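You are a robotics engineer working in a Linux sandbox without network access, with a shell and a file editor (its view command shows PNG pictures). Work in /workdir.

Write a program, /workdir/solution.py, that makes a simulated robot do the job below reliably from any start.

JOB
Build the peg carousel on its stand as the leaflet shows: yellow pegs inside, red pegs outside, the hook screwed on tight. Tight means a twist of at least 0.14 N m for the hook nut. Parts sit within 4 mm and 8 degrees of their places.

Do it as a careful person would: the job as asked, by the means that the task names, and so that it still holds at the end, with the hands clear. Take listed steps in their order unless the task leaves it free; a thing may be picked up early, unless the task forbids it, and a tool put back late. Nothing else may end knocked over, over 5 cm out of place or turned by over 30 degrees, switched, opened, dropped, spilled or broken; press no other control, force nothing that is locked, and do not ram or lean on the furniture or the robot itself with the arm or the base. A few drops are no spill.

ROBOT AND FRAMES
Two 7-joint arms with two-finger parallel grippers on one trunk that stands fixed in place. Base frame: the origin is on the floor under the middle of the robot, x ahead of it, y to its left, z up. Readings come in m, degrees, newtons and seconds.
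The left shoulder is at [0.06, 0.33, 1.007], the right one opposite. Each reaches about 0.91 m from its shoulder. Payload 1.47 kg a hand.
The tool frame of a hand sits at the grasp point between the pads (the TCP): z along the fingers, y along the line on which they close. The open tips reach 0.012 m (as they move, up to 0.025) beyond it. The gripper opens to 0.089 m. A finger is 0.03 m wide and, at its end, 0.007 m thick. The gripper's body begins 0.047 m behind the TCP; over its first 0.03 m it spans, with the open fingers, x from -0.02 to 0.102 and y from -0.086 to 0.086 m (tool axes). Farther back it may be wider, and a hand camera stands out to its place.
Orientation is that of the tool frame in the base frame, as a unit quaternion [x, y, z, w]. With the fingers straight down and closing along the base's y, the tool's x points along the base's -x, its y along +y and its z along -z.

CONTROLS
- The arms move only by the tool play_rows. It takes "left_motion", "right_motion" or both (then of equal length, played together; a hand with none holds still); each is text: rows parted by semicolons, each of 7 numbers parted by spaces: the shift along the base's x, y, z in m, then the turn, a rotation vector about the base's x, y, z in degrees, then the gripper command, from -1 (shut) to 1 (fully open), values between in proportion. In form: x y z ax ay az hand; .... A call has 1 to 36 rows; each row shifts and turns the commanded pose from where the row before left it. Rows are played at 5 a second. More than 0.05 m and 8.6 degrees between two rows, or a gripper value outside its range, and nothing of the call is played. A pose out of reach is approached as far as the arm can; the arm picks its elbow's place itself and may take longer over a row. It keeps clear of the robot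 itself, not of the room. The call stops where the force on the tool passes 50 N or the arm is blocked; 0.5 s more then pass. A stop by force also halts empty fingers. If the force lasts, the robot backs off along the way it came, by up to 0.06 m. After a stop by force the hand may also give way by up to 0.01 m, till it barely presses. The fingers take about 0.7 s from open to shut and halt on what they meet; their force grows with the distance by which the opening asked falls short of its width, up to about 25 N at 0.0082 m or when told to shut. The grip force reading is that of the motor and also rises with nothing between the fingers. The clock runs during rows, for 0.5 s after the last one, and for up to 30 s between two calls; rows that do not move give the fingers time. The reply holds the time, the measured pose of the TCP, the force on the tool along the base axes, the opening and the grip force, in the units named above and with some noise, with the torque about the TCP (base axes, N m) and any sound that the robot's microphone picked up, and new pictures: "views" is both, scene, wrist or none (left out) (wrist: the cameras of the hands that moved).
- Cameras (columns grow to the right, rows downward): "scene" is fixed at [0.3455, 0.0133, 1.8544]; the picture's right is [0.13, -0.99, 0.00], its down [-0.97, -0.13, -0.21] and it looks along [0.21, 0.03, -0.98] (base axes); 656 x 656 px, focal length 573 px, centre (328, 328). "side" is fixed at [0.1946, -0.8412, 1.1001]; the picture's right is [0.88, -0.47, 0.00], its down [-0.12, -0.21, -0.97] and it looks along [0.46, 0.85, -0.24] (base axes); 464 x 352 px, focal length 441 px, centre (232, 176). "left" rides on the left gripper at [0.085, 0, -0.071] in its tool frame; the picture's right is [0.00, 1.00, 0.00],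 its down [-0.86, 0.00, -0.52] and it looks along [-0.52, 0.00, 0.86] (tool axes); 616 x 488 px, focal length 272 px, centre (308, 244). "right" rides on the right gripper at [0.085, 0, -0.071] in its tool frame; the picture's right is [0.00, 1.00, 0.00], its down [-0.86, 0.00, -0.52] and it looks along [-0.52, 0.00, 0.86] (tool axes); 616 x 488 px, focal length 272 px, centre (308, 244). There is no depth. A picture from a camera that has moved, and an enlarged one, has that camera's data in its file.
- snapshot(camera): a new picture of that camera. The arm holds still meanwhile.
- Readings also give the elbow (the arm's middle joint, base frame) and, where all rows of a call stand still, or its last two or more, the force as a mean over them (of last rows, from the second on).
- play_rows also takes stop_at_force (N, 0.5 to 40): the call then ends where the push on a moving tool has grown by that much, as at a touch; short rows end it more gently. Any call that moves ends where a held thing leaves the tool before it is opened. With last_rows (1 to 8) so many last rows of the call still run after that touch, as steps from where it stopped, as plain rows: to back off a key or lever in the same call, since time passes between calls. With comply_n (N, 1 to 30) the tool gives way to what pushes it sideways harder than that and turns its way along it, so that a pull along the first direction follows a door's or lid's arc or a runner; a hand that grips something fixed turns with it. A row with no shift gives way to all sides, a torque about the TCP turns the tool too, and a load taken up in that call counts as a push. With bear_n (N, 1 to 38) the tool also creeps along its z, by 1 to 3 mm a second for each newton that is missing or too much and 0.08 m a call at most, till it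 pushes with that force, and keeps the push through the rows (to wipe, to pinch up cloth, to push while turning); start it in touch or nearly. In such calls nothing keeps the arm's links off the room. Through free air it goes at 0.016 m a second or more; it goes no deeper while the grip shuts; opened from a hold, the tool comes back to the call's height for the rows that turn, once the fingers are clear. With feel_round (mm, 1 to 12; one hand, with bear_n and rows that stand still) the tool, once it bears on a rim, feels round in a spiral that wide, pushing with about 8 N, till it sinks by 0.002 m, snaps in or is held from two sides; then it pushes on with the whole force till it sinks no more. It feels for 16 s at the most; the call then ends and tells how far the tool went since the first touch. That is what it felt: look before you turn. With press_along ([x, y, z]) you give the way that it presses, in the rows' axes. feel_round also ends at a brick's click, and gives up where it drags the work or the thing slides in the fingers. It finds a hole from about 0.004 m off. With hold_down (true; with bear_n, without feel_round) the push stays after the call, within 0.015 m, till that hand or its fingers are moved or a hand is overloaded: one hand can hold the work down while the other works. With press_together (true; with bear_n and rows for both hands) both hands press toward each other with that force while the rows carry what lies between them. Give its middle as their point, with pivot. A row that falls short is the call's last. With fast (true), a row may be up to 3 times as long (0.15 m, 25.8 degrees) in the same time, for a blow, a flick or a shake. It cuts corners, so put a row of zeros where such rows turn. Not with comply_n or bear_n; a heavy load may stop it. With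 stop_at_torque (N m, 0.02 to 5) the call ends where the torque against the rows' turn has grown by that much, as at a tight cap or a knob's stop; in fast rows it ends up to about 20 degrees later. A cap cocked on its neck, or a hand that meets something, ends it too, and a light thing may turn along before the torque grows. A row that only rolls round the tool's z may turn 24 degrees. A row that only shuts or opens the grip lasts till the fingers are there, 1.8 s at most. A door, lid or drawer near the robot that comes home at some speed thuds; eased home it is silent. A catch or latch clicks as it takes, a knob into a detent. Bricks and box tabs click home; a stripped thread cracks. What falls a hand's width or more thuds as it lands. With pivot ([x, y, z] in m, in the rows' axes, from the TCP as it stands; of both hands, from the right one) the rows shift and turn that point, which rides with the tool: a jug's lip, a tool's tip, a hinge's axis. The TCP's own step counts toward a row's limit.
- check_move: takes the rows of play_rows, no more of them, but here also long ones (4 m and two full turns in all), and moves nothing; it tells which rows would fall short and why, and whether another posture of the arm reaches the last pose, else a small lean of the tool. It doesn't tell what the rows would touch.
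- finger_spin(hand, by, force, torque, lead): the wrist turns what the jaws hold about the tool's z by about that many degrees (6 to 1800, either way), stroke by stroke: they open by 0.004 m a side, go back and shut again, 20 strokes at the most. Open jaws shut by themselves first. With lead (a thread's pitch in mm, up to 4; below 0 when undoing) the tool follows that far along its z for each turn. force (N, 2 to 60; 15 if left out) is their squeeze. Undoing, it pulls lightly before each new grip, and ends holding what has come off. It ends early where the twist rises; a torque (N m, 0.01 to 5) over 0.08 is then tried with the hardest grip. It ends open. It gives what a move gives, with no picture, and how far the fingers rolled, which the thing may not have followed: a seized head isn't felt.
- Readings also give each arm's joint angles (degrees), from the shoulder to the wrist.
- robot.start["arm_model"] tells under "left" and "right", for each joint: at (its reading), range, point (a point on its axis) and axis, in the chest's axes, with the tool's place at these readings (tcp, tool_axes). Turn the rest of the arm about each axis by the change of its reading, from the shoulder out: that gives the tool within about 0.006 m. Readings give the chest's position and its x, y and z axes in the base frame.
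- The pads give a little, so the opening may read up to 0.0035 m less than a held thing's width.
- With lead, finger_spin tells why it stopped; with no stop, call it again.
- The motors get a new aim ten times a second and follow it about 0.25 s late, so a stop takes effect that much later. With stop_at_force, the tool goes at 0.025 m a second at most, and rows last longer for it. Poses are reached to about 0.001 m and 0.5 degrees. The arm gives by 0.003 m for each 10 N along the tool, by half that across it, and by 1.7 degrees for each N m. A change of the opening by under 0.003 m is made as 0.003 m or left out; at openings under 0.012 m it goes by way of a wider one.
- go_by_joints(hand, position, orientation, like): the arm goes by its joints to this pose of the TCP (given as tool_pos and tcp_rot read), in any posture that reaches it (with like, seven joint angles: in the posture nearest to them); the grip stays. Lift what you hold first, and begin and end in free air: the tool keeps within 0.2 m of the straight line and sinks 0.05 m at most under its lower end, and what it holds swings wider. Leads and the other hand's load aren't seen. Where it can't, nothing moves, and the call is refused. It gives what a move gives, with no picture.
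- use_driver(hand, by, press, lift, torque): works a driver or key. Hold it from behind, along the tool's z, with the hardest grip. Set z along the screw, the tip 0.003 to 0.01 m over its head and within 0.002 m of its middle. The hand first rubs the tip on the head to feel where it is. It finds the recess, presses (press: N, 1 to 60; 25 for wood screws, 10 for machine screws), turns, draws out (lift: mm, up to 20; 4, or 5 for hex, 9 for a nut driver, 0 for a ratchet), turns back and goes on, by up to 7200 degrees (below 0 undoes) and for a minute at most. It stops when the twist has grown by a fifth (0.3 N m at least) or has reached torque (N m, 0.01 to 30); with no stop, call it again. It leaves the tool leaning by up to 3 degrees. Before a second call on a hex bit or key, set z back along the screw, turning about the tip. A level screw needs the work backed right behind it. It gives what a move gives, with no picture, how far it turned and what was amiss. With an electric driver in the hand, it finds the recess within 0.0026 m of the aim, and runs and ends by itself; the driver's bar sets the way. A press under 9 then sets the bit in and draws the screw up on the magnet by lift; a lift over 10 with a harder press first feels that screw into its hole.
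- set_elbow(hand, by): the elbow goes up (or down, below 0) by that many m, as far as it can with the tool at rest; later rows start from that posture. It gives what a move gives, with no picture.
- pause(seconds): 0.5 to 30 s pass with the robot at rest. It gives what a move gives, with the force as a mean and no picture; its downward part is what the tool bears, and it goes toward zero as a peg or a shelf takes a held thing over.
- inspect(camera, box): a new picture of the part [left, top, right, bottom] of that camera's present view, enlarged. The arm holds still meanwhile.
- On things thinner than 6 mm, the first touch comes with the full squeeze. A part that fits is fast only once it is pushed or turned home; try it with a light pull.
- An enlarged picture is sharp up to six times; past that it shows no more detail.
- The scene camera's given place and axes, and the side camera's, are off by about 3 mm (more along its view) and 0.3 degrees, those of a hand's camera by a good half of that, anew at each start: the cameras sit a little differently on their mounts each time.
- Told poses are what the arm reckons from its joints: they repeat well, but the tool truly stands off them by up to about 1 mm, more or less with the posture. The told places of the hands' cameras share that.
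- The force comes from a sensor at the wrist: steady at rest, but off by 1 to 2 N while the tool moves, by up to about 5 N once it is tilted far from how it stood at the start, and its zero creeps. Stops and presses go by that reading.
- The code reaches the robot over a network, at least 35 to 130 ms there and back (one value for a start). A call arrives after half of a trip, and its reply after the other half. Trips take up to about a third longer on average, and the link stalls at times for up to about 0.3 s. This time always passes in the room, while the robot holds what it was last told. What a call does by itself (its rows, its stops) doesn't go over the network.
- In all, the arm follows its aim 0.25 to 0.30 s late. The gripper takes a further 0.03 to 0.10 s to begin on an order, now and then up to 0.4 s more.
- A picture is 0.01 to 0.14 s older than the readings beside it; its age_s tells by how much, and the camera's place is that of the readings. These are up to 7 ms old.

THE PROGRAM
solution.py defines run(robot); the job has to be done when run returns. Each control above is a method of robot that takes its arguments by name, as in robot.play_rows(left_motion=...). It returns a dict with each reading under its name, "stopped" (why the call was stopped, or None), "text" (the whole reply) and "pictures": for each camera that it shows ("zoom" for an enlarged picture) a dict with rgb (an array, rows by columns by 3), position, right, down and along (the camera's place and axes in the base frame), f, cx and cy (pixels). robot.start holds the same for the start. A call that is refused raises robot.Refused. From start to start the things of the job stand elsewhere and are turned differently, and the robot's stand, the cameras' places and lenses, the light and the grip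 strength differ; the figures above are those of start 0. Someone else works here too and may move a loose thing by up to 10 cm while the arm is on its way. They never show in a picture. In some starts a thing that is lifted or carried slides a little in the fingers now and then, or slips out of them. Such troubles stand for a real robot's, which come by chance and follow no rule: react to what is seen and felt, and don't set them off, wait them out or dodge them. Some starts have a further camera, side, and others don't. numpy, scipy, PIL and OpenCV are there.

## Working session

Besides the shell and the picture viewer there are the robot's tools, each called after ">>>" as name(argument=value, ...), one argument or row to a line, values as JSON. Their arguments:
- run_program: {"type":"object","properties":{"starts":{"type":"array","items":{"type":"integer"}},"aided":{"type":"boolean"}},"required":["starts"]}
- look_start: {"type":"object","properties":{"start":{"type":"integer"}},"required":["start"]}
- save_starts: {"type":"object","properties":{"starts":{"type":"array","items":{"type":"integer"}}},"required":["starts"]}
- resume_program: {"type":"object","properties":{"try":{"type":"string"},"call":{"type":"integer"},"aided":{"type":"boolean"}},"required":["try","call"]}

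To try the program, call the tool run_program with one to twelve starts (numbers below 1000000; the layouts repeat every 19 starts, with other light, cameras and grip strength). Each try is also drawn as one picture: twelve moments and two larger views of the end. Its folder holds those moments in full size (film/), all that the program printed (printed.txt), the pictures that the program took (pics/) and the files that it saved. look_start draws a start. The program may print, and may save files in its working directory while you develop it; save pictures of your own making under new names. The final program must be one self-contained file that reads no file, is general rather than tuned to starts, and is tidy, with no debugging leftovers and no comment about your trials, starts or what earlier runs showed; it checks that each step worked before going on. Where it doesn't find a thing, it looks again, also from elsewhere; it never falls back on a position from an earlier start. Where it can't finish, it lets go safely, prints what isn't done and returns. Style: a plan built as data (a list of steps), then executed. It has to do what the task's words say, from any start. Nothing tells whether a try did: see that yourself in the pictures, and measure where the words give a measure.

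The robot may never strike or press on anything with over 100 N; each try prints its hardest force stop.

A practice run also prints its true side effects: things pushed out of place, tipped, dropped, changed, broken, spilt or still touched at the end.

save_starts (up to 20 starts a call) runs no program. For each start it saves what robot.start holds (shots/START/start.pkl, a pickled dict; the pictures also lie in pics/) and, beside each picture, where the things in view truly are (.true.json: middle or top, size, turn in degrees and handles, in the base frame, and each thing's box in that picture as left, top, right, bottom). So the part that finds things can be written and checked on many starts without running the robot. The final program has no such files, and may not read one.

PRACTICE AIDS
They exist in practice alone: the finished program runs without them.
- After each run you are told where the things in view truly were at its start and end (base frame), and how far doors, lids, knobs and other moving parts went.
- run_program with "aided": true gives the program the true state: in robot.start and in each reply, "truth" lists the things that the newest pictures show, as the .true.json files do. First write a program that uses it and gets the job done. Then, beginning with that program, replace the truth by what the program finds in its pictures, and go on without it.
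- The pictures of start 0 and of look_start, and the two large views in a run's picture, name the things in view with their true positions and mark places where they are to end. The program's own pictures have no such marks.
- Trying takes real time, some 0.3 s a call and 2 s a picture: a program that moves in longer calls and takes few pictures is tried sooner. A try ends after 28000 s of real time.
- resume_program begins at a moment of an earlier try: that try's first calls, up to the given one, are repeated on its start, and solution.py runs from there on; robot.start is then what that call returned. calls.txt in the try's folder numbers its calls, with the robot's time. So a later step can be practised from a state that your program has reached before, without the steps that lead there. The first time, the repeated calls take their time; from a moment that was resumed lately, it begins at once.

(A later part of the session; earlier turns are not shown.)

```bash
cd /workdir; ls src dev bak | head -120; cat dev/build.sh; wc -l src/*; cat src/10_shapes.py
```

```text
bak:
src_023
src_030
src_033
src_034
src_036
src_037
src_038
src_039

dev:
armstat.py
build.sh
col.pkl
common.py
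d2.sh
diag.sh
dimfit.py
dims0.py
dims1.py
dims2.py
dry.py
e37.py
e38.py
e39.py
e40.py
e41.py
e42.py
e43.py
e44.py
e45.py
fits.py
grid.py
hook.py
hubs.pkl
kin0.py
m0.png
m1.png
m2.png
mont.py
o1.txt
o2.txt
ortho_all.py
p0.pkl
p1.pkl
pc.py
pick.py
pk.py
sub.py
t10.py
t11.py
t12.py
t13.py
t14.py
t15.py
t16.py
t17.py
t18.py
t19.py
t20.py
t5.py
t6.py
t7.py
t8.py
t9.py
t_cal.py
t_cal2.py
t_cmd.py
t_dbg.py
t_dbg2.py
t_dbg3.py
t_hook.py
t_hookdim.py
t_hub.py
t_kin.py
t_pair.py
t_plan.py
t_plan2.py
t_star.py
x1.py
x10.py
x11.py
x12.py
x13.py
x2.py
x3.py
x4.py
x5.py
x6.py
x7.py
x8.py
x9.py
xlib.py
xs.py
xt.py

src:
00_base.py
10_shapes.py
12_bodies.py
20_vision.py
30_kinematics.py
40_clutter.py
50_robot.py
60_bench.py
62_kinds.py
64_survey.py
66_planner.py
70_site.py
80_job.py
90_run.py
#!/bin/bash
# build.sh [experiment files...]  -> solution.py with the dev hook;  RESUME="run n" to start from a checkpoint
cd /workdir && rm -f dev/resume.json
[ -n "$RESUME" ] && python -c "import json;d,n='$RESUME'.split();json.dump([d,int(n)],open('dev/resume.json','w'))"
cat src/*.py "$@" dev/hook.py > solution.py && python -c "import ast;ast.parse(open('solution.py').read())"
   126 src/00_base.py
   158 src/10_shapes.py
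    53 src/12_bodies.py
   317 src/20_vision.py
    80 src/30_kinematics.py
    59 src/40_clutter.py
   248 src/50_robot.py
    74 src/60_bench.py
   129 src/62_kinds.py
   177 src/64_survey.py
   281 src/66_planner.py
   243 src/70_site.py
   594 src/80_job.py
    39 src/90_run.py
  2578 total


# ---------------------------------------------------------------- shapes

class Shape:
    """A union of convex pieces, each given by the points (in mm) that span it."""

    def __init__(self, pieces, spacing=2.0):
        self.hulls = [ConvexHull(np.asarray(points, float) * MM) for points in pieces]
        self.spacing = spacing * MM
        planes = [np.unique(hull.equations.round(7), axis=0) for hull in self.hulls]
        self.rows = [slice(*ends) for ends in itertools.pairwise(np.cumsum([0] + [len(p) for p in planes]))]
        self.planes = np.vstack(planes).astype(np.float32)
        self.corners = np.vstack([hull.points[hull.vertices] for hull in self.hulls])
        self.middle = (self.corners.min(0) + self.corners.max(0)) / 2
        self.radius = np.linalg.norm(self.corners - self.middle, axis=1).max()

    def distance(self, points):
        """How far each point is outside at the least; negative inside."""
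        heights = self.planes[:, :3] @ points.T.astype(np.float32) + self.planes[:, 3:]
        return np.min([heights[rows].max(0) for rows in self.rows], axis=0)

    def first_hit(self, eye, points):
        """Where the ray from the eye through each point (at 1) enters the shape; inf if it misses."""
        rays = points - eye
        hit = np.full(len(points), np.inf)
        middle = self.middle - eye
        near = np.flatnonzero((rays @ middle) ** 2 > (middle @ middle - self.radius ** 2) * dot(rays, rays))
        if len(near):
            slope = self.planes[:, :3] @ rays[near].T.astype(np.float32)
            slope[slope == 0] = 1e-12
            at = -(self.planes[:, :3] @ eye.astype(np.float32) + self.planes[:, 3])[:, None] / slope
            enter, leave = np.where(slope < 0, at, 0), np.where(slope > 0, at, np.inf)
            enter, leave = np.array([(enter[rows].max(0), leave[rows].min(0)) for rows in self.rows]).transpose(1, 0, 2)
            hit[near] = np.where(enter < leave, enter, np.inf).min(0)
        return hit

    @cached_property
    def edges(self):
        """Samples along the outer edges: point, direction and the normals of both faces."""
        samples = []
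        for hull in self.hulls:
            for face, neighbours in enumerate(hull.neighbors):
                for corner, other in enumerate(neighbours):
                    one, two = hull.equations[face, :3], hull.equations[other, :3]
                    if other < face or one @ two > 0.9999:
                        continue
                    a, b = hull.points[np.delete(hull.simplices[face], corner)]
                    count = int(np.linalg.norm(b - a) / self.spacing + 0.63)
                    samples += [(a + (b - a) * (k + 0.5) / count, unit(b - a), one, two) for k in range(count)]
        point, along, one, two = np.array(samples).transpose(1, 0, 2)
        free = np.ones(len(point), bool)
        for face, other in ((one, two), (two, one)):
            inward = face * (face * other).sum(1, keepdims=True) - other
            inward /= np.linalg.norm(inward, axis=1, keepdims=True)
            free &= self.distance(point + 0.05 * MM * face + 0.1 * MM * inward) > 0
        return point[free], along[free], one[free], two[free]

    @cached_property
    def cloud(self):
        """Points that cover the surface, about one and a half spacings apart."""
        points = []
        for hull in self.hulls:
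            for a, b, c in hull.points[hull.simplices]:
                n = int(max(map(np.linalg.norm, (b - a, c - a, c - b))) / self.spacing) + 1
                i, j = np.triu_indices(n + 1)
                points.append(a + np.outer(i, b - a) / n + np.outer(j - i, c - a) / n)
        points = np.vstack(points)
        points = points[self.distance(points) > -0.05 * MM]
        outermost = np.argsort(-np.linalg.norm(points - self.middle, axis=1))
        return thinned(points[outermost], 1.5 * self.spacing)

    def at_rest(self, R):
        """The attitude nearest to R in which the shape lies still on a level top."""
        normals, offsets = np.split(ConvexHull(self.corners).equations, [3], axis=1)
        centre = self.cloud.mean(0)
        feet = centre - normals * (normals @ centre[:, None] + offsets)
        steady = normals[(normals @ feet.T + offsets).max(0) < 1e-7] @ R.T
        down = steady[steady[:, 2].argmin()]
        return spin(units(np.cross(UP, down)) * np.radians(lean(-down))) @ R


def thinned(points, cell):
    return points[np.unique(np.floor(points / cell + 0.5), axis=0, return_index=True)[1]]


def box(xs, ys, zs):
    return np.array(list(itertools.product(xs, ys, zs)), float)


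def circle(radius, sides, start=0.0, end=360.0):
    angles = np.radians(np.linspace(start, end, sides + 1))
    return radius * np.c_[np.cos(angles), np.sin(angles)]


def ball(radius, step):
    return radius * np.array([turn(a, b)[:, 0] for a in range(0, 360, step) for b in range(-90, 91, step)])


def prism(outline, zs):
    return np.array([(x, y, z) for x, y in outline for z in zs], float)


def lathe(profile, sides=32):
    return np.vstack([prism(circle(radius, sides)[:-1], [z]) for radius, z in profile])


def arm_shape(bar=6.0, high=12.0, back=7.0, inner=54.0, outer=100.0, hole=(7.9, 5.8), frame=(11.5, 9.5),
              tenon=(6.0, 4.5, 20.0), lead=(1.5, 1.5, 3.0)):
    """Origin where the tenon meets the bar; x along the bar, z up."""
    pieces = [box((-back, inner - hole[0]), (-bar, bar), (0, high)),
              box((inner + hole[0], outer - hole[0]), (-bar, bar), (0, high)),
              np.vstack([box((-tenon[0], tenon[0]), (-tenon[1], tenon[1]), (lead[2] - tenon[2], 1)),
                         box((lead[0] - tenon[0], tenon[0] - lead[0]), (lead[1] - tenon[1], tenon[1] - lead[1]), [-tenon[2]])])]
    corner = np.array(frame) - 2 + circle(2, 2, 0, 90)
    rim = np.vstack([corner * sign for sign in itertools.product((1, -1), repeat=2)])
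    for middle, axis, sign in itertools.product((inner, outer), (0, 1), (1, -1)):
        wall = rim.copy()
        wall[:, axis] = sign * np.maximum(rim[:, axis], hole[axis])
        pieces.append(prism(wall + (middle, 0), (0, high)))
    return Shape(pieces)


def peg_shape(head=(10.0, 8.0, 11.0), radius=2.0, half=4.5, top=7.35, waist=(5.0, 30.0), toe=(5.0, 44.0),
              tip=(3.4, 50.0)):
    """Origin under the head's middle; x along the head's long side, z up."""
    core = box((radius - head[0], head[0] - radius), (radius - head[1], head[1] - radius), (radius, head[2] - radius))
    sections = [box((-w, w), (-half, half), [-z]) for w, z in ((top, -1), waist, toe, tip)]
    return Shape([(core[:, None] + ball(radius, 30)).reshape(-1, 3), np.vstack(sections[:2]), np.vstack(sections[1:])], 1.5)


def hook_shape(disc=(27.0, 12.0), boss=(11.0, 22.0), wire=4.0, stem=35.0, ring=(0.0, 57.0, 19.0), span=(-60.0, 190.5), bevel=1.2):
    """Origin under the disc's middle; z along the stem, x toward the ring's closed side."""
    arc = circle(ring[2], 12, *span) + ring[:2]
    path = np.vstack([(0, boss[1] - 1), (0, stem), arc])
    steps = np.diff(path, axis=0)
    steps /= np.linalg.norm(steps, axis=1, keepdims=True)
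    ways = np.vstack([steps[:1], steps[1:] + steps[:-1], steps[-1:]])
    hoops = [[(x - u * way[1], v, z + u * way[0]) for u, v in circle(wire, 12)[:-1]]
             for (x, z), way in zip(path, map(unit, ways))]
    return Shape([lathe([(disc[0] - bevel, 0), (disc[0], bevel), (disc[0], disc[1] - bevel), (disc[0] - bevel, disc[1])]),
                  lathe([(boss[0], disc[1] - 1), (boss[0], boss[1] - 1), (boss[0] - 1, boss[1])], 16),
                  *[a + b for a, b in zip(hoops, hoops[1:])]], 2.0)


def hub_shape(radius=34.0, at=22.0, slot=(6.4, 4.9), boss=(8.0, 12.0), stud=(4.0, 23.0), deep=69.0):
    """Origin in the middle of the top face; x toward a slot. Its edges are the rims of that face."""
    shape = Shape([lathe([(radius, -35), (radius, 0)], 48), lathe([(boss[0], -1), boss], 16),
                   lathe([(stud[0], 0), stud], 12), lathe([(26, -deep), (26, -30)], 16),
                   lathe([(44, -deep), (44, 9 - deep)], 24)])
    samples = [(radius * turn(a)[:, 0], turn(a)[:, 1], UP, turn(a)[:, 0]) for a in range(0, 360, 3)]
    for place, side, share in itertools.product(range(0, 360, 60), range(4), np.linspace(-0.75, 0.75, 6)):
        out, along = turn(place + 90 * side).T[:2]
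        point = at * turn(place)[:, 0] + slot[side % 2] * out + share * slot[1 - side % 2] * along
        samples.append((point, along, UP, -out))
    point, *directions = np.array(samples).transpose(1, 0, 2)
    shape.edges = (point * MM, *directions)
    return shape
```

```bash
cd /workdir; cat src/66_planner.py; cat dev/hook.py; grep -n "log(\|shot(\|_FITS" src/*.py | wc -l
```

```text
# ---------------------------------------------------------------- planning a part's way

MOUTH = prism(circle(14, 8)[:-1], [3]) * MM
STRAIGHT_UP = (np.zeros(3),)
SLIDES = (*STRAIGHT_UP, *(turn(a)[:, 0] * d + UP * 2 * MM for d in (0.02, 0.04, 0.07) for a in range(0, 360, 30)))


def way_out(T, slide):
    """Poses on the way of something that slides from pose T and is then lifted."""
    shares = np.linspace(0, 1, 1 + round(np.linalg.norm(slide) / 0.01))[1:]
    return [shifted(T, slide * share) for share in shares] + [raised(shifted(T, slide), d) for d in (0.012, 0.025, 0.045, 0.06, HOVER)]


@dataclass(eq=False)
class Hold:
    """A hand on a part at a station: the fingers, opened to so many mm, come from or go so far along back."""
    station: object
    grip: Grip
    tool: np.ndarray
    opening: int
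    back: np.ndarray
    far: float
    slide: np.ndarray
    cost: float

    @property
    def hand(self):
        return self.station.hand


class Station:
    """The ways in which one hand can hold a part where it lies or is to go; target is that part or seat.

    With a cant the pads meet the part askew by so many degrees, and square it up as they shut.
    Slides are the ways along which the part has room to be drawn out before it is lifted.
    """

    def __init__(self, hand, target, at, clutter, extra=0.0, grips=None, cant=0, slides=STRAIGHT_UP):
        self.hand, self.target, self.pose, self.clutter, self.cant, self.slides = hand, target, at, clutter, cant, slides
        self.grips, self.holds, askew = grips or target.kind.grips, {}, turn(roll=cant)
        self.tools = np.array([at @ inverse(grip.pose) @ pose(askew, grip.touch - askew @ grip.touch) for grip in self.grips])
        leans = np.degrees(np.arccos(-self.tools[:, 2, 2].clip(-1, 1)))
        self.rough = np.where(leans < 70, extra + (leans / 40) ** 2 + [grip.cost for grip in self.grips], np.inf)
        if isinstance(target, Seat):
            self.rough += [seating_cost(target.kind, grip) for grip in self.grips]
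        possible = np.isfinite(self.rough)
        joints, awkward = hand.chain.solve(self.tools[possible])
        self.rough[possible] += awkward
        if isinstance(target, Seat) and target.kind is HOOKS:
            self.rough[possible] += ramp(hand.chain.roll(joints), 25 - ROLL, 85 - ROLL) * 3

    @cached_property
    def with_part(self):
        return self.clutter.plus((self.target.kind.shape, self.pose))

    def hold(self, index):
        """The hold with this grip, or None if the fingers have no room."""
        if index not in self.holds:
            self.holds[index] = self.find_hold(self.grips[index], self.tools[index], self.rough[index])
        return self.holds[index]

    def find_hold(self, grip, tool, cost):
        shut = gripper_shape(grip.width)
        headroom = self.clutter.headroom(shut, tool)
        if headroom < 1.2 * MM or self.clutter.spacing(shut, tool, 2 * MM) < 1.2 * MM:
            return None
        widest = self.with_part.spacing(gripper_shape(grip.width + 14), tool, 7 * MM)
        opening = grip.width + int(np.clip(7.5 + widest / MM, 4, 14))
        shape = gripper_shape(opening)
        upward = unit(UP - tool[:3, 1] * tool[2, 1])
        ways = [self.way_in(shape, tool, back) for back in (upward, -tool[:3, 2])[:1 + (upward @ tool[:3, 2] > -0.99)]]
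        room, back, far = max(ways, key=lambda option: option[0] + option[1][2] * MM)
        for slide in self.slides if room >= MM else ():
            if apart(self.clutter, [(shut, T) for T in way_out(tool, slide)], 3 * MM if slide.any() else MM):
                room = min(room, *(self.clutter.spacing(shut, T, 7 * MM) for T in way_out(tool, slide)[::2]))
                break
        else:
            return None
        if isinstance(self.target, Seat):
            hovers = [shifted(tool, back * 0.02), raised(tool, self.target.kind.entry + 0.008)]
        else:
            hovers = [shifted(tool, back * far), shifted(tool, slide), shifted(tool, slide + UP * 0.05)]
        if not self.hand.reaches(hovers, 4).all():
            return None
        cost += 4 * ramp(room, 6 * MM, 0) ** 2 + 0.5 * ramp(headroom, 3 * MM, 1 * MM) + 20 * (np.linalg.norm(slide) + far - HOVER)
        if isinstance(self.target, Seat):
            cost += 3 * self.clutter.hidden((hovers[1] @ HAND_CAMERA)[:3, 3], carry(self.target.pose, MOUTH)).mean()
        return Hold(self, grip, tool, opening, back, far, slide, cost)

    def way_in(self, opened, tool, back):
        """The room that the open fingers have along back, and from how far out they can come down from above."""
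        room = 7 * MM
        for far in (0, 0.012, 0.027, 0.05, HOVER, 0.095, 0.115, 0.135):
            hover = shifted(tool, back * far)
            room = min(room, self.with_part.spacing(opened, hover, 7 * MM))
            if room < MM or far >= HOVER and apart(self.with_part, [(opened, raised(hover, d)) for d in (0.02, 0.05)], 4 * MM):
                return room, back, far
        return 0, back, far

    def ranked(self):
        return np.argsort(self.rough)[:np.isfinite(self.rough).sum()]


def seating_cost(kind, grip):
    """What speaks against pushing a part into its seat with this grip."""
    (_, _, z), axis, flip, pitch = grip.family
    if kind is HOOKS:
        return 0 if z > 50 and pitch == 0 and grip.offset == (0, 18) else np.inf
    if kind is ARMS:
        return max(0, within(grip.pose, grip.touch)[0] / 0.009 - 1) + 2 * (flip < 0) if axis == Y else np.inf
    return 1.0 * (axis != Y) + 0.5 * (20 < pitch < 70) if z > 0 else np.inf


def best_holds(stations, count):
    """The best holds at these stations, one of each family at the most."""
    options = sorted(((s.rough[k], n, k) for n, s in enumerate(stations) for k in s.ranked()))
    best = {}
    for rough, number, index in options:
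        station = stations[number]
        family = number, station.grips[index].family
        if family in best and best[family].cost <= rough:
            continue
        if len(best) >= count and sorted(hold.cost for hold in best.values())[count - 1] <= rough:
            break
        hold = station.hold(index)
        if hold and (family not in best or hold.cost < best[family].cost):
            best[family] = hold
    return sorted(best.values(), key=lambda hold: hold.cost)[:count]


@dataclass(eq=False)
class Pass:
    """A part goes, at this pose, to the taker's grip."""
    pose: np.ndarray
    taker: Hand
    grip: Grip
    cost: float


@dataclass(eq=False)
class Transfer:
    pick: Hold
    place: Hold
    passes: tuple = ()

    @property
    def cost(self):
        return self.pick.cost + self.place.cost + sum(step.cost for step in self.passes)


def direct_transfer(picks, places):
    """The best way with one grip from any of the picks to any of the places."""
    pairs = [(pick, place) for pick in picks for place in places if pick.hand is place.hand]
    rough = np.array([pick.rough + place.rough for pick, place in pairs], ndmin=2)
    best = None
    for flat in np.argsort(rough, axis=None)[:np.isfinite(rough).sum()]:
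        pair, index = divmod(flat, rough.shape[1])
        if best and best.cost <= rough[pair, index]:
            break
        first = pairs[pair][0].hold(index)
        last = first and pairs[pair][1].hold(index)
        if last and (not best or first.cost + last.cost < best.cost):
            best = Transfer(first, last)
    return best


def apart(clutter, bodies, least):
    return all(clutter.spacing(*body, least) >= least for body in bodies)


PRESS_HOVER = 0.05


def fingertip_poses(hand, point, clutter):
    """The best tool poses that have the shut fingertips on a point, as (cost, hand, pose, the arm's bodies)."""
    turns = np.array(list(itertools.product(range(0, 360, 15), (0, 15, -15, 30, -30, 45, -45))))
    tools = np.array([pose(facing(*t), point - facing(*t) @ (-13 * np.sign(t[1]), 0, finger_tip(0)) * MM) for t in turns])
    joints, awkward = hand.chain.solve(tools, 6)
    cost = awkward + (turns[:, 1] / 35) ** 2 + abs(joints[:, 6] - hand.reading("joint angles")[6]) / 300
    shut, options = gripper_shape(0), []
    for k in np.argsort(cost)[:np.isfinite(cost).sum()]:
        ends = [raised(tools[k], z) for z in (-0.004, PRESS_HOVER / 2, PRESS_HOVER)]
        if hand.reaches(ends).all() and all(clutter.spacing(shut, T, 5 * MM) > 4 * MM for T in ends):
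            options.append((cost[k], hand, tools[k], [(shut, tools[k]), *hand.chain.bodies(joints[k])[1:]]))
    return options[:60]


def pressing_poses(hands, points, clutter):
    """A hand and its tool pose for each of one or two points that are to be pressed together, if there are any."""
    best, chosen = np.inf, None
    for order in itertools.permutations(hands, len(points)):
        firsts, *seconds = [fingertip_poses(hand, point, clutter) for hand, point in zip(order, points)]
        for cost, hand, tool, bodies in firsts:
            if not seconds and cost < best:
                best, chosen = cost, {hand: tool}
            taken = seconds and cost < best and Clutter(bodies, None)
            for more, other, other_tool, other_bodies in seconds[0] if taken else ():
                if cost + more >= best:
                    break
                room = min(taken.spacing(*body, 0.05) for body in other_bodies)
                if room > 0.015 and (total := cost + more + 2 * ramp(room, 0.05, 0.015)) < best:
                    best, chosen = total, {hand: tool, other: other_tool}
    return chosen


PASS_PLAY = 12


@lru_cache(None)
def passing_room(shape, given, taken):
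    """The least room between two grippers, and between them and the part, while it changes hands."""
    if given.pose[2, :3] @ taken.pose[2, :3] > 0.3:
        return 0.0
    room = 0.01
    for still, moving in ((given, taken), (taken, given)):
        other = carry(moving.pose @ inverse(still.pose), gripper_shape(still.width).cloud)
        other = other[np.linalg.norm(other, axis=1) < 0.25]
        opened = gripper_shape(moving.width + PASS_PLAY)
        for back in (0, 0.02, 0.045, HOVER):
            room = min(room, opened.distance(other + UP * back).min(),
                       2 * opened.distance(carry(moving.pose, shape.cloud) + UP * back).min())
            if room < 4 * MM:
                return room
    return room


def meeting(kind, giver, given, taker, taken, clutter, spots):
    """The best pass between two hands with these grips, if there is one."""
    room = passing_room(kind.shape, given, taken)
    if room < 4 * MM:
        return None
    a, b = given.pose[2, :3], taken.pose[2, :3]
    across = unit(a - b) * side_of(taker.name)
    down = unit(a + b + 1e-3 * (given.pose[0, :3] - across * (across @ given.pose[0, :3])))
    frame = np.column_stack([np.cross(down, across), across, -down])
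    turns = [turn(yaw, 0, roll) @ turn(0, pitch) @ frame.T for yaw, roll, pitch in
             itertools.product((0, -25, 25), (0, -20, 20), (0, -20, -45, 20))]
    poses = np.array([pose(R, spot - R @ kind.shape.middle) for R in turns for spot in spots])
    cost, postures = 0, []
    for hand, grip in ((giver, given), (taker, taken)):
        tools = poses @ inverse(grip.pose)
        joints, awkward = hand.chain.solve(tools)
        cost = cost + awkward + hand.chain.solve(tools @ pose(None, -UP * HOVER), margin=8)[1] + ramp(tools[:, 2, 2], -0.5, 0.3)
        postures.append((hand, grip, tools, joints))
    cost = cost / 2 + 4 * (poses[:, 2, 3] - poses[:, 2, 3].min())
    for k in np.argsort(cost)[:min(12, np.isfinite(cost).sum())]:
        shapes = [(gripper_shape(grip.width + PASS_PLAY), tools[k]) for _, grip, tools, _ in postures]
        one, two = (hand.chain.bodies(joints[k])[2:] for hand, _, _, joints in postures)
        if all(clutter.gap(*body) >= 0.015 for body in shapes + [(kind.shape, poses[k])]) and apart(Clutter(one, None), two, 0.02):
            return Pass(poses[k], taker, taken, 3 + cost[k] + 2 * ramp(room, 10 * MM, 4 * MM))
    return None


def passed_transfer(picks, places, clutter, spots):
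    """The best way from any of the picks to any of the places by one pass between the hands, or else by two."""
    kind = picks[0].target.kind
    firsts, lasts = ([hold for name in HANDS for hold in best_holds([s for s in stations if s.hand.name == name], 24)]
                     for stations in (picks, places))
    pairs, best = sorted(itertools.product(firsts, lasts), key=lambda pair: pair[0].cost + pair[1].cost), None
    meet = lru_cache(None)(lambda *holds: meeting(kind, *holds, clutter, spots))
    for first, last in pairs:
        if best and best.cost <= first.cost + last.cost + 3.5:
            break
        step = first.hand is not last.hand and meet(first.hand, first.grip, last.hand, last.grip)
        if step and (not best or first.cost + last.cost + step.cost < best.cost):
            best = Transfer(first, last, (step,))
    between = {grip.family: grip for grip in sorted(kind.grips, key=lambda grip: -grip.cost) if grip.family[3] % 45 == 0}
    between = sorted(between.values(), key=lambda grip: grip.cost)
    for first, last in [pair for pair in pairs if pair[0].hand is pair[1].hand][:20]:
        hand, other = first.hand, first.hand.other
        for grip in between:
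            if best and best.cost <= first.cost + last.cost + grip.cost + 8:
                break
            there = passing_room(kind.shape, grip, last.grip) >= 4 * MM and meet(hand, first.grip, other, grip)
            back = there and meet(other, grip, hand, last.grip)
            if back and (not best or first.cost + last.cost + there.cost + back.cost < best.cost):
                best = Transfer(first, last, (there, back))
                break
    return best


# ======== dev only
import pickle as _pk, time as _tm, sys as _sys, os as _os, json as _js, traceback as _tb
np.set_printoptions(precision=4,suppress=True,linewidth=170)
_LOG=None
def log(*a):
    global _LOG
    if _LOG is None: _LOG=open('diag.txt','w')
    print('[%d %.0f]'%(REC.n,REC.t),*a,file=_LOG,flush=True)
class _Rec:
    def __init__(s,r,start,n):
        s.r=r;s.start=start;s.Refused=r.Refused;s.f=open('log.pk','wb');s.n=n;s.t=0;s.t0=_tm.time();s.w('start',{},start)
    def w(s,name,k,rep):
        rep={a:b for a,b in rep.items() if a!='truth'};s.t=rep.get('t',s.t)
        if name!='start' and 'pictures' in rep: rep['pictures']={c:dict(p,rgb=cv2.imencode('.jpg',p['rgb'],[1,97,cv2.IMWRITE_JPEG_SAMPLING_FACTOR,cv2.IMWRITE_JPEG_SAMPLING_FACTOR_444])[1]) for c,p in rep['pictures'].items()}
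        _pk.dump((s.n,name,k,rep,_tm.time()-s.t0),s.f);s.f.flush();s.n+=1
    def __getattr__(s,name):
        def f(**k):
            try: rep=getattr(s.r,name)(**k)
            except s.Refused as e: log('REFUSED',name,e);raise
            s.w(name,k,rep)
            if rep.get('stopped'): log('   stop:',str(rep['stopped'])[:150])
            snd=[l for l in rep.get('text','').split('\n') if 'sound' in l.lower() or 'heard' in l.lower()]
            if snd: log('   sound:',snd)
            return rep
        return f
def ypr(T): return np.round(Rotation.from_matrix(T[:3,:3]).as_euler('ZYX',degrees=True),1)
def tw(A,B): return (np.r_[(inverse(A)@B)[:3,3]*1e3,np.degrees(Rotation.from_matrix(A[:3,:3].T@B[:3,:3]).as_rotvec())]).round(1)
def show(h): return '%s %s ax%s f%d p%d op%d lean%.0f c%.1f%s'%(h.hand.name[0],np.round(h.grip.family[0]).astype(int).tolist(),np.argmax(np.abs(h.grip.family[1])),h.grip.family[2],h.grip.family[3],h.opening-h.grip.width,lean(-(h.station.pose@inverse(h.grip.pose))[:3,2]),h.cost,' far%d'%(h.far*1e3)*(h.far>HOVER)+' slide%s'%(h.slide[:2]*1e3).round()*bool(h.slide.any()))
def _cams(j): return [j.rig.scene]+[h.camera for h in j.hands]
def _pt(p): return p and (p.kind.name,p.pose,p.score)
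def save(j,tag):
    if not j.hub.part: return
    _os.makedirs('ck',exist_ok=True)
    _pk.dump(dict(hubpart=j.hub.part.pose,hub=j.bench.hub,mat=j.bench.mat,mounts=[(c.mount.offset,c.mount.grey) for c in _cams(j)],loose=[_pt(p) for p in j.loose],seats=[_pt(s.part) for s in j.seats],home=[s.home for s in j.seats],
        hands=[(h.asked,_pt(h.load),h.grip) for h in j.hands],missed=j.missed,tag=tag,extra={k:v for k,v in vars(j).items() if isinstance(v,(int,float,bool))}),open('ck/%d.pk'%(REC.n-1),'wb'));log('CK',REC.n-1,tag)
def restore(j,c):
    K={k.name:k for k in KINDS};P=lambda t:t and Part(K[t[0]],*t[1:])
    j.bench=Bench(c['hub'],c['mat']);j.hub.part=Part(HUBS,c.get('hubpart',c['hub']@pose(turn(-4))));j.loose=[P(t) for t in c['loose']];j.missed[:]=c['missed'];vars(j).update(c['extra'])
    for s,t,h in zip(j.seats,c['seats'],c.get('home') or map(bool,c['seats'])): s.part,s.home=P(t),h
    for cam,(o,g) in zip(_cams(j),c['mounts']): cam.mount.offset,cam.mount.grey=o,g
    for h,(a,p,g) in zip(j.hands,c['hands']): h.asked,h.load,h.grip=a,P(p),g
def _wrap(cls,name,before=None,after=None):
    f=getattr(cls,name,None)
    if f is None: return
    def g(s,*a,**k):
        x=before(s,*a) if before else None
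        try: r=f(s,*a,**k)
        except Setback as e:
            if not hasattr(e,'seen'): e.seen=1;log('SETBACK in',name,':',e)
            raise
        if after: after(s,x,r,*a)
        return r
    setattr(cls,name,g)
_fit=fit;_FITS=[];_NF=[0]
def fit(*a,**k):
    f=_fit(*a,**k);_FITS[:]=_FITS[-3:]+[(a[0],f,a[4] if len(a)>4 else k.get('others',()))];return f
def shot(tag,n=1):
    _os.makedirs('fits',exist_ok=True);items=_FITS[-n:]
    for v in dict.fromkeys(s.view for _,f,_ in items for s in f.sightings):
        im=v.rgb[...,::-1].astype('u1').copy()
        for shape,f,others in items:
            for s in f.sightings:
                if s.view is v:
                    w,nn,o=visible_edges(shape,s.pose,v,others,1)
                    for p,k in zip(v.project(w)[0],o): cv2.circle(im,tuple(((p-.5)*16).astype(int)),12,(0,255,0) if k else (255,0,255),-1,cv2.LINE_AA,4)
        cv2.putText(im,'%d %s '%(REC.n-1,tag)+' '.join('%.2f'%f.score for _,f,_ in items),(5,18),0,.6,(255,255,255),2)
        _NF[0]+=1;cv2.imwrite('fits/%04d_%s_%d.jpg'%(REC.n-1,tag,_NF[0]),im);break
def _refit(s,x,r,part,views,*a):
    if len(views)<3: log('   refit',part.kind.name,'%.2f'%part.score,_FITS[-1][1].expected,tw(x,_FITS[-1][1].pose));shot('refit')
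def _instrument():
    _wrap(Job,'find_bench',None,lambda s,x,r:(log('bench',s.bench.hub[:3,3],ypr(s.bench.hub),(s.bench.mat-s.bench.hub)[:3,3]),save(s,'bench')))
    _wrap(Job,'survey',None,lambda s,x,r,*a:(log('survey',*[k.name+str(sorted(round(p.score*100) for p in s.loose if p.kind is k)) for k in KINDS]),save(s,'survey')))
    _wrap(Job,'look_around',lambda s,p:log('   look around',p.round(3)))
    _wrap(Job,'plan',lambda s,*a:_tm.time(),lambda s,x,r,*a:log('plan',r and (r.pick.station.target.kind.name,r.pick.station.pose[:3,3].round(3),ypr(r.pick.station.pose).round(),show(r.pick),'->',round(heading((r.place.station.pose-s.bench.hub)[:3,3])),show(r.place),[round(q.cost,1) for q in r.passes]),'%.1fs'%(_tm.time()-x)))
    _wrap(Job,'park',lambda s,p,*a:log('park',p.kind.name,p.pose[:3,3].round(3)),lambda s,x,r,*a:save(s,'parked %s'%r))
    _wrap(Job,'refit',lambda s,p,*a:p.pose,_refit)
    _wrap(Job,'close_in',None,lambda s,x,r,h,*a:log('   seized %.1f'%(h.reading('opening')*1e3),h.reading('contact_force'),h.reading('grasp_force')))
    _wrap(Job,'pick');_wrap(Job,'recognise');_wrap(Job,'go');_wrap(Job,'set_down')
    _wrap(Job,'hand_over',lambda s,*a:log('  pass'),lambda s,x,r,*a:save(s,'passed'))
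    _wrap(Job,'measure_load',lambda s,h,v:h.grip,lambda s,x,r,h,v:(log('   in hand %.2f'%h.load.score,(twist_between(x,h.grip)*[1e3,1e3,1e3,57,57,57]).round(1)),shot('hand')))
    _wrap(Job,'line_up',lambda s,h,seat,twin,*a:seat.pose@twin,lambda s,x,r,h,*a:(log('   lined up %.2f'%_FITS[-1][1].score,tw(x,r),'left',tw(r,h.load.pose)),shot('line',2)))
    _wrap(Job,'lower',lambda s,h,*a:h.reading('contact_force'),lambda s,x,r,h,*a:log('   lowered, left %.1f'%(r*1e3),(h.reading('contact_force')-x).round(1),h.reading('torque')))
    _wrap(Job,'set_in',None,lambda s,x,r,*a:save(s,'set in'))
    _wrap(Job,'put_away',lambda s,*a:log('put away'));_wrap(Job,'free',lambda s,*a:log('free'));_wrap(Job,'fill');_wrap(Job,'settle',None,lambda s,x,r,*a:AIDED and log('   TRUE',truth(s)));_wrap(Job,'hang',None,lambda s,x,r,*a:AIDED and log('   TRUE',r,truth(s)))
    for n in ('tighten','level','look_over'): _wrap(Job,n,lambda s,*a,n=n:log(n),lambda s,x,r,*a,n=n:save(s,n))
def truth(j):
    t=j.rig.call('snapshot',camera='scene').get('truth') or []
    if sum('arm' in x['name'] and x['centre'][2]>.8 for x in t)<3: return None
    hub=j.bench.hub[:3,3];P=np.array([x['centre'] for x in t if 'arm' in x['name'] and x['centre'][2]>.785])
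    c=np.linalg.lstsq(np.c_[P[:,:2]-hub[:2],np.ones(len(P))],P[:,2],rcond=None)[0]
    out=[]
    for x in t:
        if 'peg' in x['name'] and x['centre'][2]>.79:
            p=np.array(x['centre']);out.append(round(float(p[2]+.0195-.016-np.r_[p[:2]-hub[:2],1]@c)*1e3,1))
    return 'tilt %.1f z %.1f n%d'%(np.degrees(np.hypot(*c[:2])),(c[2]-.815)*1e3,len(P)),'gap',out
_run=run;_NAMES={f:n for c in (Site,Job) for n,f in vars(c).items() if callable(f)}
def run(robot):
    global REC,AIDED
    AIDED='truth' in robot.start
    _instrument();PLAN[:]=[(a,getattr(Job,_NAMES[f]),*b) for a,f,*b in PLAN];start,n=robot.start,0
    if _os.path.exists('/workdir/dev/resume.json'):
        d,n=_js.load(open('/workdir/dev/resume.json'));first=_pk.load(open('/workdir/runs/%s/log.pk'%d,'rb'))[3]
        start={**first,**{k:v for k,v in robot.start.items() if k!='pictures'}};c=_pk.load(open('/workdir/runs/%s/ck/%d.pk'%(d,n),'rb'));init=Job.__init__
        def again(s,r): init(s,r);restore(s,c)
        Job.__init__=again
    REC=_Rec(robot,start,n)
    try: _run(REC)
    except Exception: log(_tb.format_exc());raise
    finally: print('real %.0f s, cpu %.0f s, calls %d'%(_tm.time()-REC.t0,_tm.process_time(),REC.n))
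14
```

```bash
cd /workdir; grep -n "log(\|shot(\|_FITS" src/*.py | cut -c1-260; cat src/70_site.py
```

```text
src/20_vision.py:106:            red, green, blue = np.moveaxis(np.log(self.rgb / self.mount.grey + 0.075), -1, 0)
src/70_site.py:134:        log("   host", [round(f.score, 2) for f in fits], best.expected, tw(host.pose, best.pose))
src/70_site.py:152:        log("   star", [round(f.score, 2) for f in fits], best.expected, tw(self.hub.part.pose, best.pose))
src/70_site.py:153:        _FITS.append((STAR, best, others)); shot("star")
src/70_site.py:177:        log("   unlike", np.round(unlike, 1), seen.sum())
src/70_site.py:226:                log("   in seat?", seat.kind.name, round(best.score, 2), best.expected, np.round(seat.misfit(best.pose), 3))
src/80_job.py:90:        log("   refit", part.kind.name, "%.2f" % found.score, found.expected, tw(part.pose, found.pose)); shot("refit")
src/80_job.py:155:        _FITS.append((part.kind.shape, best, ())); log("   far", far, best.expected)
src/80_job.py:250:        log("   inserted: beside %.1f proud %.1f askew %.1f" % (beside * 1e3, proud * 1e3, askew))
src/80_job.py:309:        log("   press", end * 1e3, [((h.tool - T)[2, 3] * 1e3).round(1).item() for h, T in tools.items()], np.round(forces, 1))
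src/80_job.py:401:            log("   stroke", round(roll), round(turned), hand.reading("contact_force"), hand.reading("torque"))
src/80_job.py:428:                log("   twist", hand.reading("torque")[2] - zero)
src/80_job.py:463:        log("   check", part.kind.name, [round(f.score, 2) for f in fits], best.expected, "beside %.1f proud %.1f askew %.1f" % (beside * 1e3, proud * 1e3, askew))
src/80_job.py:464:        shot("check")


# ---------------------------------------------------------------- what is where

LOOSE_LAYER = 0.065


class Site:
    """The robot at the bench, with what it knows of the loose parts and of the carousel so far."""

    def __init__(self, robot):
        self.rig = Rig(robot)
        self.hands = list(self.rig.hands.values())
        self.bench, self.loose, self.missed = None, [], self.rig.missed
        self.surveys = self.setbacks = 0
        self.hub = Seat(HUBS, None, np.eye(4))
        self.arm_seats = arms = [Seat(ARMS, self.hub, slot) for slot in SLOTS]
        self.groups = {"every other slot": arms[::2], "the slots between": arms[1::2],
                       "the stud": [Seat(HOOKS, self.hub, pose(None, (0, 0, 0.012)))],
                       "the inner holes": [Seat(YELLOW_PEGS, arm, pose(None, (0.054, 0, 0.012))) for arm in arms],
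                       "the outer holes": [Seat(RED_PEGS, arm, pose(None, (0.100, 0, 0.012))) for arm in arms]}
        self.seats = [seat for group in self.groups.values() for seat in group]

    @property
    def parts(self):
        return self.loose + [seat.part for seat in self.seats if seat.part]

    @property
    def spokes(self):
        """Points that span the carousel's arms."""
        return carry(self.bench.hub, prism(circle(130, 12), [12]) * MM)

    def others(self, *parts):
        """All known bodies but these parts."""
        left_out = [part.kind.shape for part in parts if part.kind is HUBS]
        return [body for body in self.bench.bodies if body[0] not in left_out] + [p.body for p in self.parts if p not in parts]

    def clutter(self, *without):
        return Clutter(self.others(*without), self.bench.ground)

    def airspace(self, hand):
        """What a travelling hand keeps clear of: also the other hand and any part that is not where it was."""
        load = [hand.other.load.body] if hand.other.load else []
        return Clutter(self.others() + hand.other.bodies + load, lambda points: self.bench.ground(points) + LOOSE_LAYER)

    def go(self, hand, goal, opening=None):
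        """Travels to the goal; where no straight way suits the arm, by way of its rest."""
        if hand.route(goal, self.airspace(hand)) is None:
            self.retire(hand)
            above = raised(goal, max(0, self.bench.mat[2, 3] + 0.27 - goal[2, 3]))
            if hand.route(goal, self.airspace(hand)) is None and np.isfinite(hand.chain.solve(above[None], 3)[1][0]):
                hand.swing(above)
        hand.travel(goal, self.airspace(hand), opening)

    def retire(self, hand):
        """Takes a hand to its rest, where it hides nothing and is in nobody's way."""
        if np.linalg.norm(hand.tool[:3, 3] - hand.rest[:3, 3]) < 0.01:
            return
        if self.bench and hand.route(hand.rest, self.airspace(hand)):
            hand.travel(hand.rest, self.airspace(hand))
        elif self.bench:
            hand.move(raised(hand.tool, max(0.0, self.bench.mat[2, 3] + 0.27 - hand.tool[2, 3])))
        if abs(hand.reading("joint angles") - hand.chain.solve(hand.rest[None])[0][0]).max() > 25 and not hand.swing(hand.rest):
            hand.move(pose(hand.tool[:3, :3], blend(hand.tool, hand.rest, 0.5)[:3, 3]))
            hand.swing(hand.rest)

    def watch(self, hand, target, azimuth, elevation, distance):
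        """Brings the hand's camera to look at the target; tells whether it could."""
        self.retire(hand.other)
        goal = hand.vantage(target, way(side_of(hand.name) * azimuth, elevation), distance, self.airspace(hand))
        if goal is not None:
            with suppress(Setback):
                self.go(hand, goal, FULL_OPENING)
                return True
        return False

    def find_bench(self):
        """Finds the hub and the mat, and on them and on the finger pads how the cameras sit."""
        if self.hub.part:
            return
        cameras = [self.rig.scene, *(hand.camera for hand in self.hands)]
        for camera in cameras:
            camera.mount.offset = np.eye(4)
        for camera in cameras[:1] + cameras:
            view = camera.take(camera.whole().centre, 1)
            hub, likeness = spot(HUB_FACE, "light", view, (0.62, 0, 0.82), (0.25, 0.35), range(0, 60, 6))
            if likeness > 0.55:
                break
        else:
            raise Setback("the hub is not in sight")
        mat = spot(BARE_MAT, "mat", view, hub[:3, 3] - UP * HUB_HEIGHT, (0.1, 0.1), np.arange(-6, 7, 1.5))[0]
        self.bench = Bench(hub, mat)
        wide, close = [view], self.rig.scene.look(carry(hub, HUB.corners))
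        for hand, (azimuth, elevation, distance) in itertools.product(self.hands, ((170, 62, 0.33), (110, 55, 0.19))):
            if self.watch(hand, hub[:3, 3], azimuth - 15 * (self.setbacks % 3), elevation, distance):
                wide.append(hand.camera.take(hand.camera.whole().centre, 1))
                close += hand.camera.look(carry(hub, HUB.corners), 0.004)
        for view in wide[::-1]:
            view.balance(self.bench.grid(range(-150, 151, 20), range(-420, 421, 20)))
        self.bench = measured_bench(self.bench, close, wide, [view for view in wide if view.mount is not cameras[0].mount])
        self.hub.part = Part(HUBS, self.bench.hub)

    def refit(self, part, views, reaches=(2, 1, 0, 0), **options):
        """Measures a known part anew; tells whether the views bear it out."""
        found = fit(part.kind.shape, part.kind.colour, part.pose, views, self.others(part), reaches, **options)
        part.score = found.score
        if found.score > 0.4:
            part.pose = found.pose
        return found.score > 0.4

    def about_hub(self, degrees):
        axis = pose(None, self.bench.hub[:3, 3])
        return axis @ pose(turn(degrees)) @ inverse(axis)

    def follow(self, part, found):
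        """Notes how the carousel has turned on its stand, or shifted by more than a camera errs, from one part of it."""
        shift = (found - part.pose)[:3, 3] * (1, 1, 0)
        shift *= part.kind is HUBS and np.linalg.norm(shift) > 3 * MM
        moved = shifted(self.about_hub(heading(found[:3, 0] @ part.pose[:3, :3])), shift)
        self.bench = Bench(shifted(self.bench.hub, shift), self.bench.mat)
        for seat in (self.hub, *self.seats):
            if seat.part:
                seat.part.pose = moved @ seat.part.pose

    def sight(self, host, views, loads):
        """The fit of the hub or of one of its arms; if it is sure, the carousel is taken to be where it shows it."""
        prior, fits = stiffness(1.5 * MM, (0.7, 1, 2) if host.kind is ARMS else (0.2, 0.2, 2)), []
        for wide, yaw in itertools.product(((), (7, 5, 4)), (0, 2.5, -2.5, 5, -5)):
            fits.append(fit(host.kind.shape, host.kind.colour, self.about_hub(yaw) @ host.pose, views,
                            self.others(host) + loads, (*wide, 3, 2, 1, 0, 0, 0), prior, doubt=0.1 * MM))
            if fits[-1].score > 0.75 or fits[-1].expected < 35:
                break
        best = max(fits, key=lambda f: f.score)
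        log("   host", [round(f.score, 2) for f in fits], best.expected, tw(host.pose, best.pose))
        if best.sure:
            self.follow(host, best.pose)
        return best

    def tipped(self, toward, degrees):
        """The hub's pose when the carousel has tipped toward a point, over the rim on which it stands."""
        hub = self.hub.part.pose
        out = unit((toward - hub[:3, 3]) * (1, 1, 0))
        rim = pose(None, hub[:3, 3] + 0.02 * out - 0.035 * UP)
        return rim @ pose(spin(np.cross(UP, out) * np.radians(degrees))) @ inverse(rim) @ hub

    def sight_carousel(self, views):
        """The hub's pose as the views have its six arms, fitted as one, if they show them."""
        hub, others = self.hub.part.pose, self.others(*(seat.part for seat in self.arm_seats))
        guesses = [self.about_hub(yaw) @ hub for yaw in (0, -4, 4)] + [self.tipped(seat.pose[:3, 3], 6) for seat in self.arm_seats]
        fits = [fit(STAR, "blue", T, views, others, (10, 7, 5, 4, 3, 2, 1, 1, 0, 0), stiffness(3 * MM, 3), doubt=0.1 * MM) for T in guesses]
        best = max(fits, key=lambda f: f.merit)
        log("   star", [round(f.score, 2) for f in fits], best.expected, tw(self.hub.part.pose, best.pose))
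        _FITS.append((STAR, best, others)); shot("star")
        return best.pose if best.score > 0.25 and best.expected > 300 else None

    def glance(self, hand):
        """A picture of the carousel past the hand's load."""
        view = hand.camera.look(self.spokes)[0]
        view.blockers.append(hand.load.body)
        return view

    def moved_share(self, before, after, moved):
        """How much of the way to another pose of its hub the carousel has gone between two glances; NaN if unseen."""
        hub, seated = self.hub.part.pose, [seat.part for seat in self.seats if seat.part]
        points = np.vstack([visible_edges(*part.body, before, self.others(part), 2)[0] for part in seated])
        points = (points[:, None] + np.vstack([np.eye(3), -np.eye(3)]) * MM).reshape(-1, 3)
        shares = np.linspace(0, 1, 5)
        places = [carry(blend(hub, moved, share) @ inverse(hub), points) for share in shares]
        seen = after.shows(places[0]) & after.shows(places[-1])
        if seen.sum() < 100:
            return np.nan

        def colours(view, at):
            return sample(cv2.GaussianBlur(view.rgb, (0, 0), 1.5), view.project(at[seen])[0][None])

        unlike = [abs(colours(after, at) - colours(before, points)).mean() for at in places]
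        log("   unlike", np.round(unlike, 1), seen.sum())
        return shares[np.argmin(unlike)]

    def lacking(self, kind):
        return kind.count - sum(part.kind is kind for part in self.parts)

    def look_around(self, point):
        """Pictures of the table about a point, from three sides."""
        hand = self.rig.hands["left" if point[1] > 0 else "right"]
        ring = carry(pose(None, point), box(range(-240, 241, 30), range(-270, 271, 30), (0, 60)) * MM)
        ring = ring[self.bench.over_table(ring) & ~self.bench.by_leaflet(ring)]
        views = []
        for azimuth, elevation in ((100, 50), (175, 62), (-100, 50)):
            if self.watch(hand, point, azimuth + 25 * ((self.surveys + 1) % 3 - 1), elevation, 0.36):
                views += hand.camera.look(ring, tiles=2)
        return views

    def survey(self):
        """Checks the known loose parts from above, and looks around until all the others are found."""
        for hand in self.hands:
            self.retire(hand)
        above = self.rig.scene.look(self.bench.grid(range(-207, 231, 40), range(-510, 511, 40), (-9, 60)), tiles=3)
        steady = stiffness(0.5 * MM, 0.5)
        for part in list(self.loose):
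            seen = fit(part.kind.shape, part.kind.colour, part.pose, above, self.others(part), (2, 1, 0, 0), steady)
            if seen.expected > 15 and seen.score < 0.45:
                self.lose(part)
        halves, ends = list(self.bench.grid([0], (270, -270))), list(self.bench.grid((-90, 90), (100, -100)))
        missed = [np.r_[point[:2].clip(halves[1][:2] - 0.13, halves[0][:2] + 0.13), halves[0][2]] for point in self.missed]
        views = list(above)
        for points in (missed[:2], halves, None, ends[:2], ends[2:]):
            doubtful = [part for part in self.loose if part.score < SURE]
            if not doubtful and not any(map(self.lacking, KINDS)):
                break
            points = [part.middle for part in doubtful[:2]] if points is None else points
            views += [view for point in points for view in self.look_around(point)]
            if points:
                self.search(views)
        self.missed.clear()
        self.surveys += 1
        if any(map(self.lacking, KINDS)) and self.setbacks < 2:
            raise Setback("not all the parts are in sight")

    def search(self, views):
        """Finds the lacking parts in the views: first in the seats at which one went missing, then anywhere."""
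        self.loose = [part for part in self.loose if part.score >= SURE]
        for seat in self.seats:
            if not seat.part and self.lacking(seat.kind) and any(np.linalg.norm(point - seat.pose[:3, 3]) < 0.06 for point in self.missed):
                best = best_fit(seat.kind, [raised(seat.pose @ twin, 4 * MM) for twin in seat.kind.twins], views, self.others())
                log("   in seat?", seat.kind.name, round(best.score, 2), best.expected, np.round(seat.misfit(best.pose), 3))
                if best.sure and seat.holds(best.pose):
                    seat.part = Part(seat.kind, best.pose, best.score)
        found = []
        for kind in filter(self.lacking, KINDS):
            found += find_parts(kind, views, self.bench, self.others())[:self.lacking(kind)]
            self.loose += [part for part in found if part.kind is kind]
        for part in found:
            self.refit(part, views)
        for part, seat in itertools.product(found, self.seats):
            if seat.kind is part.kind and not seat.part and seat.holds(part.pose):
                seat.part = part
                self.loose.remove(part)

    def lose(self, part):
        """Forgets where a part is, but not where to look for it first."""
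        self.missed.append(part.middle)
        self.loose = [other for other in self.loose if other is not part]
```

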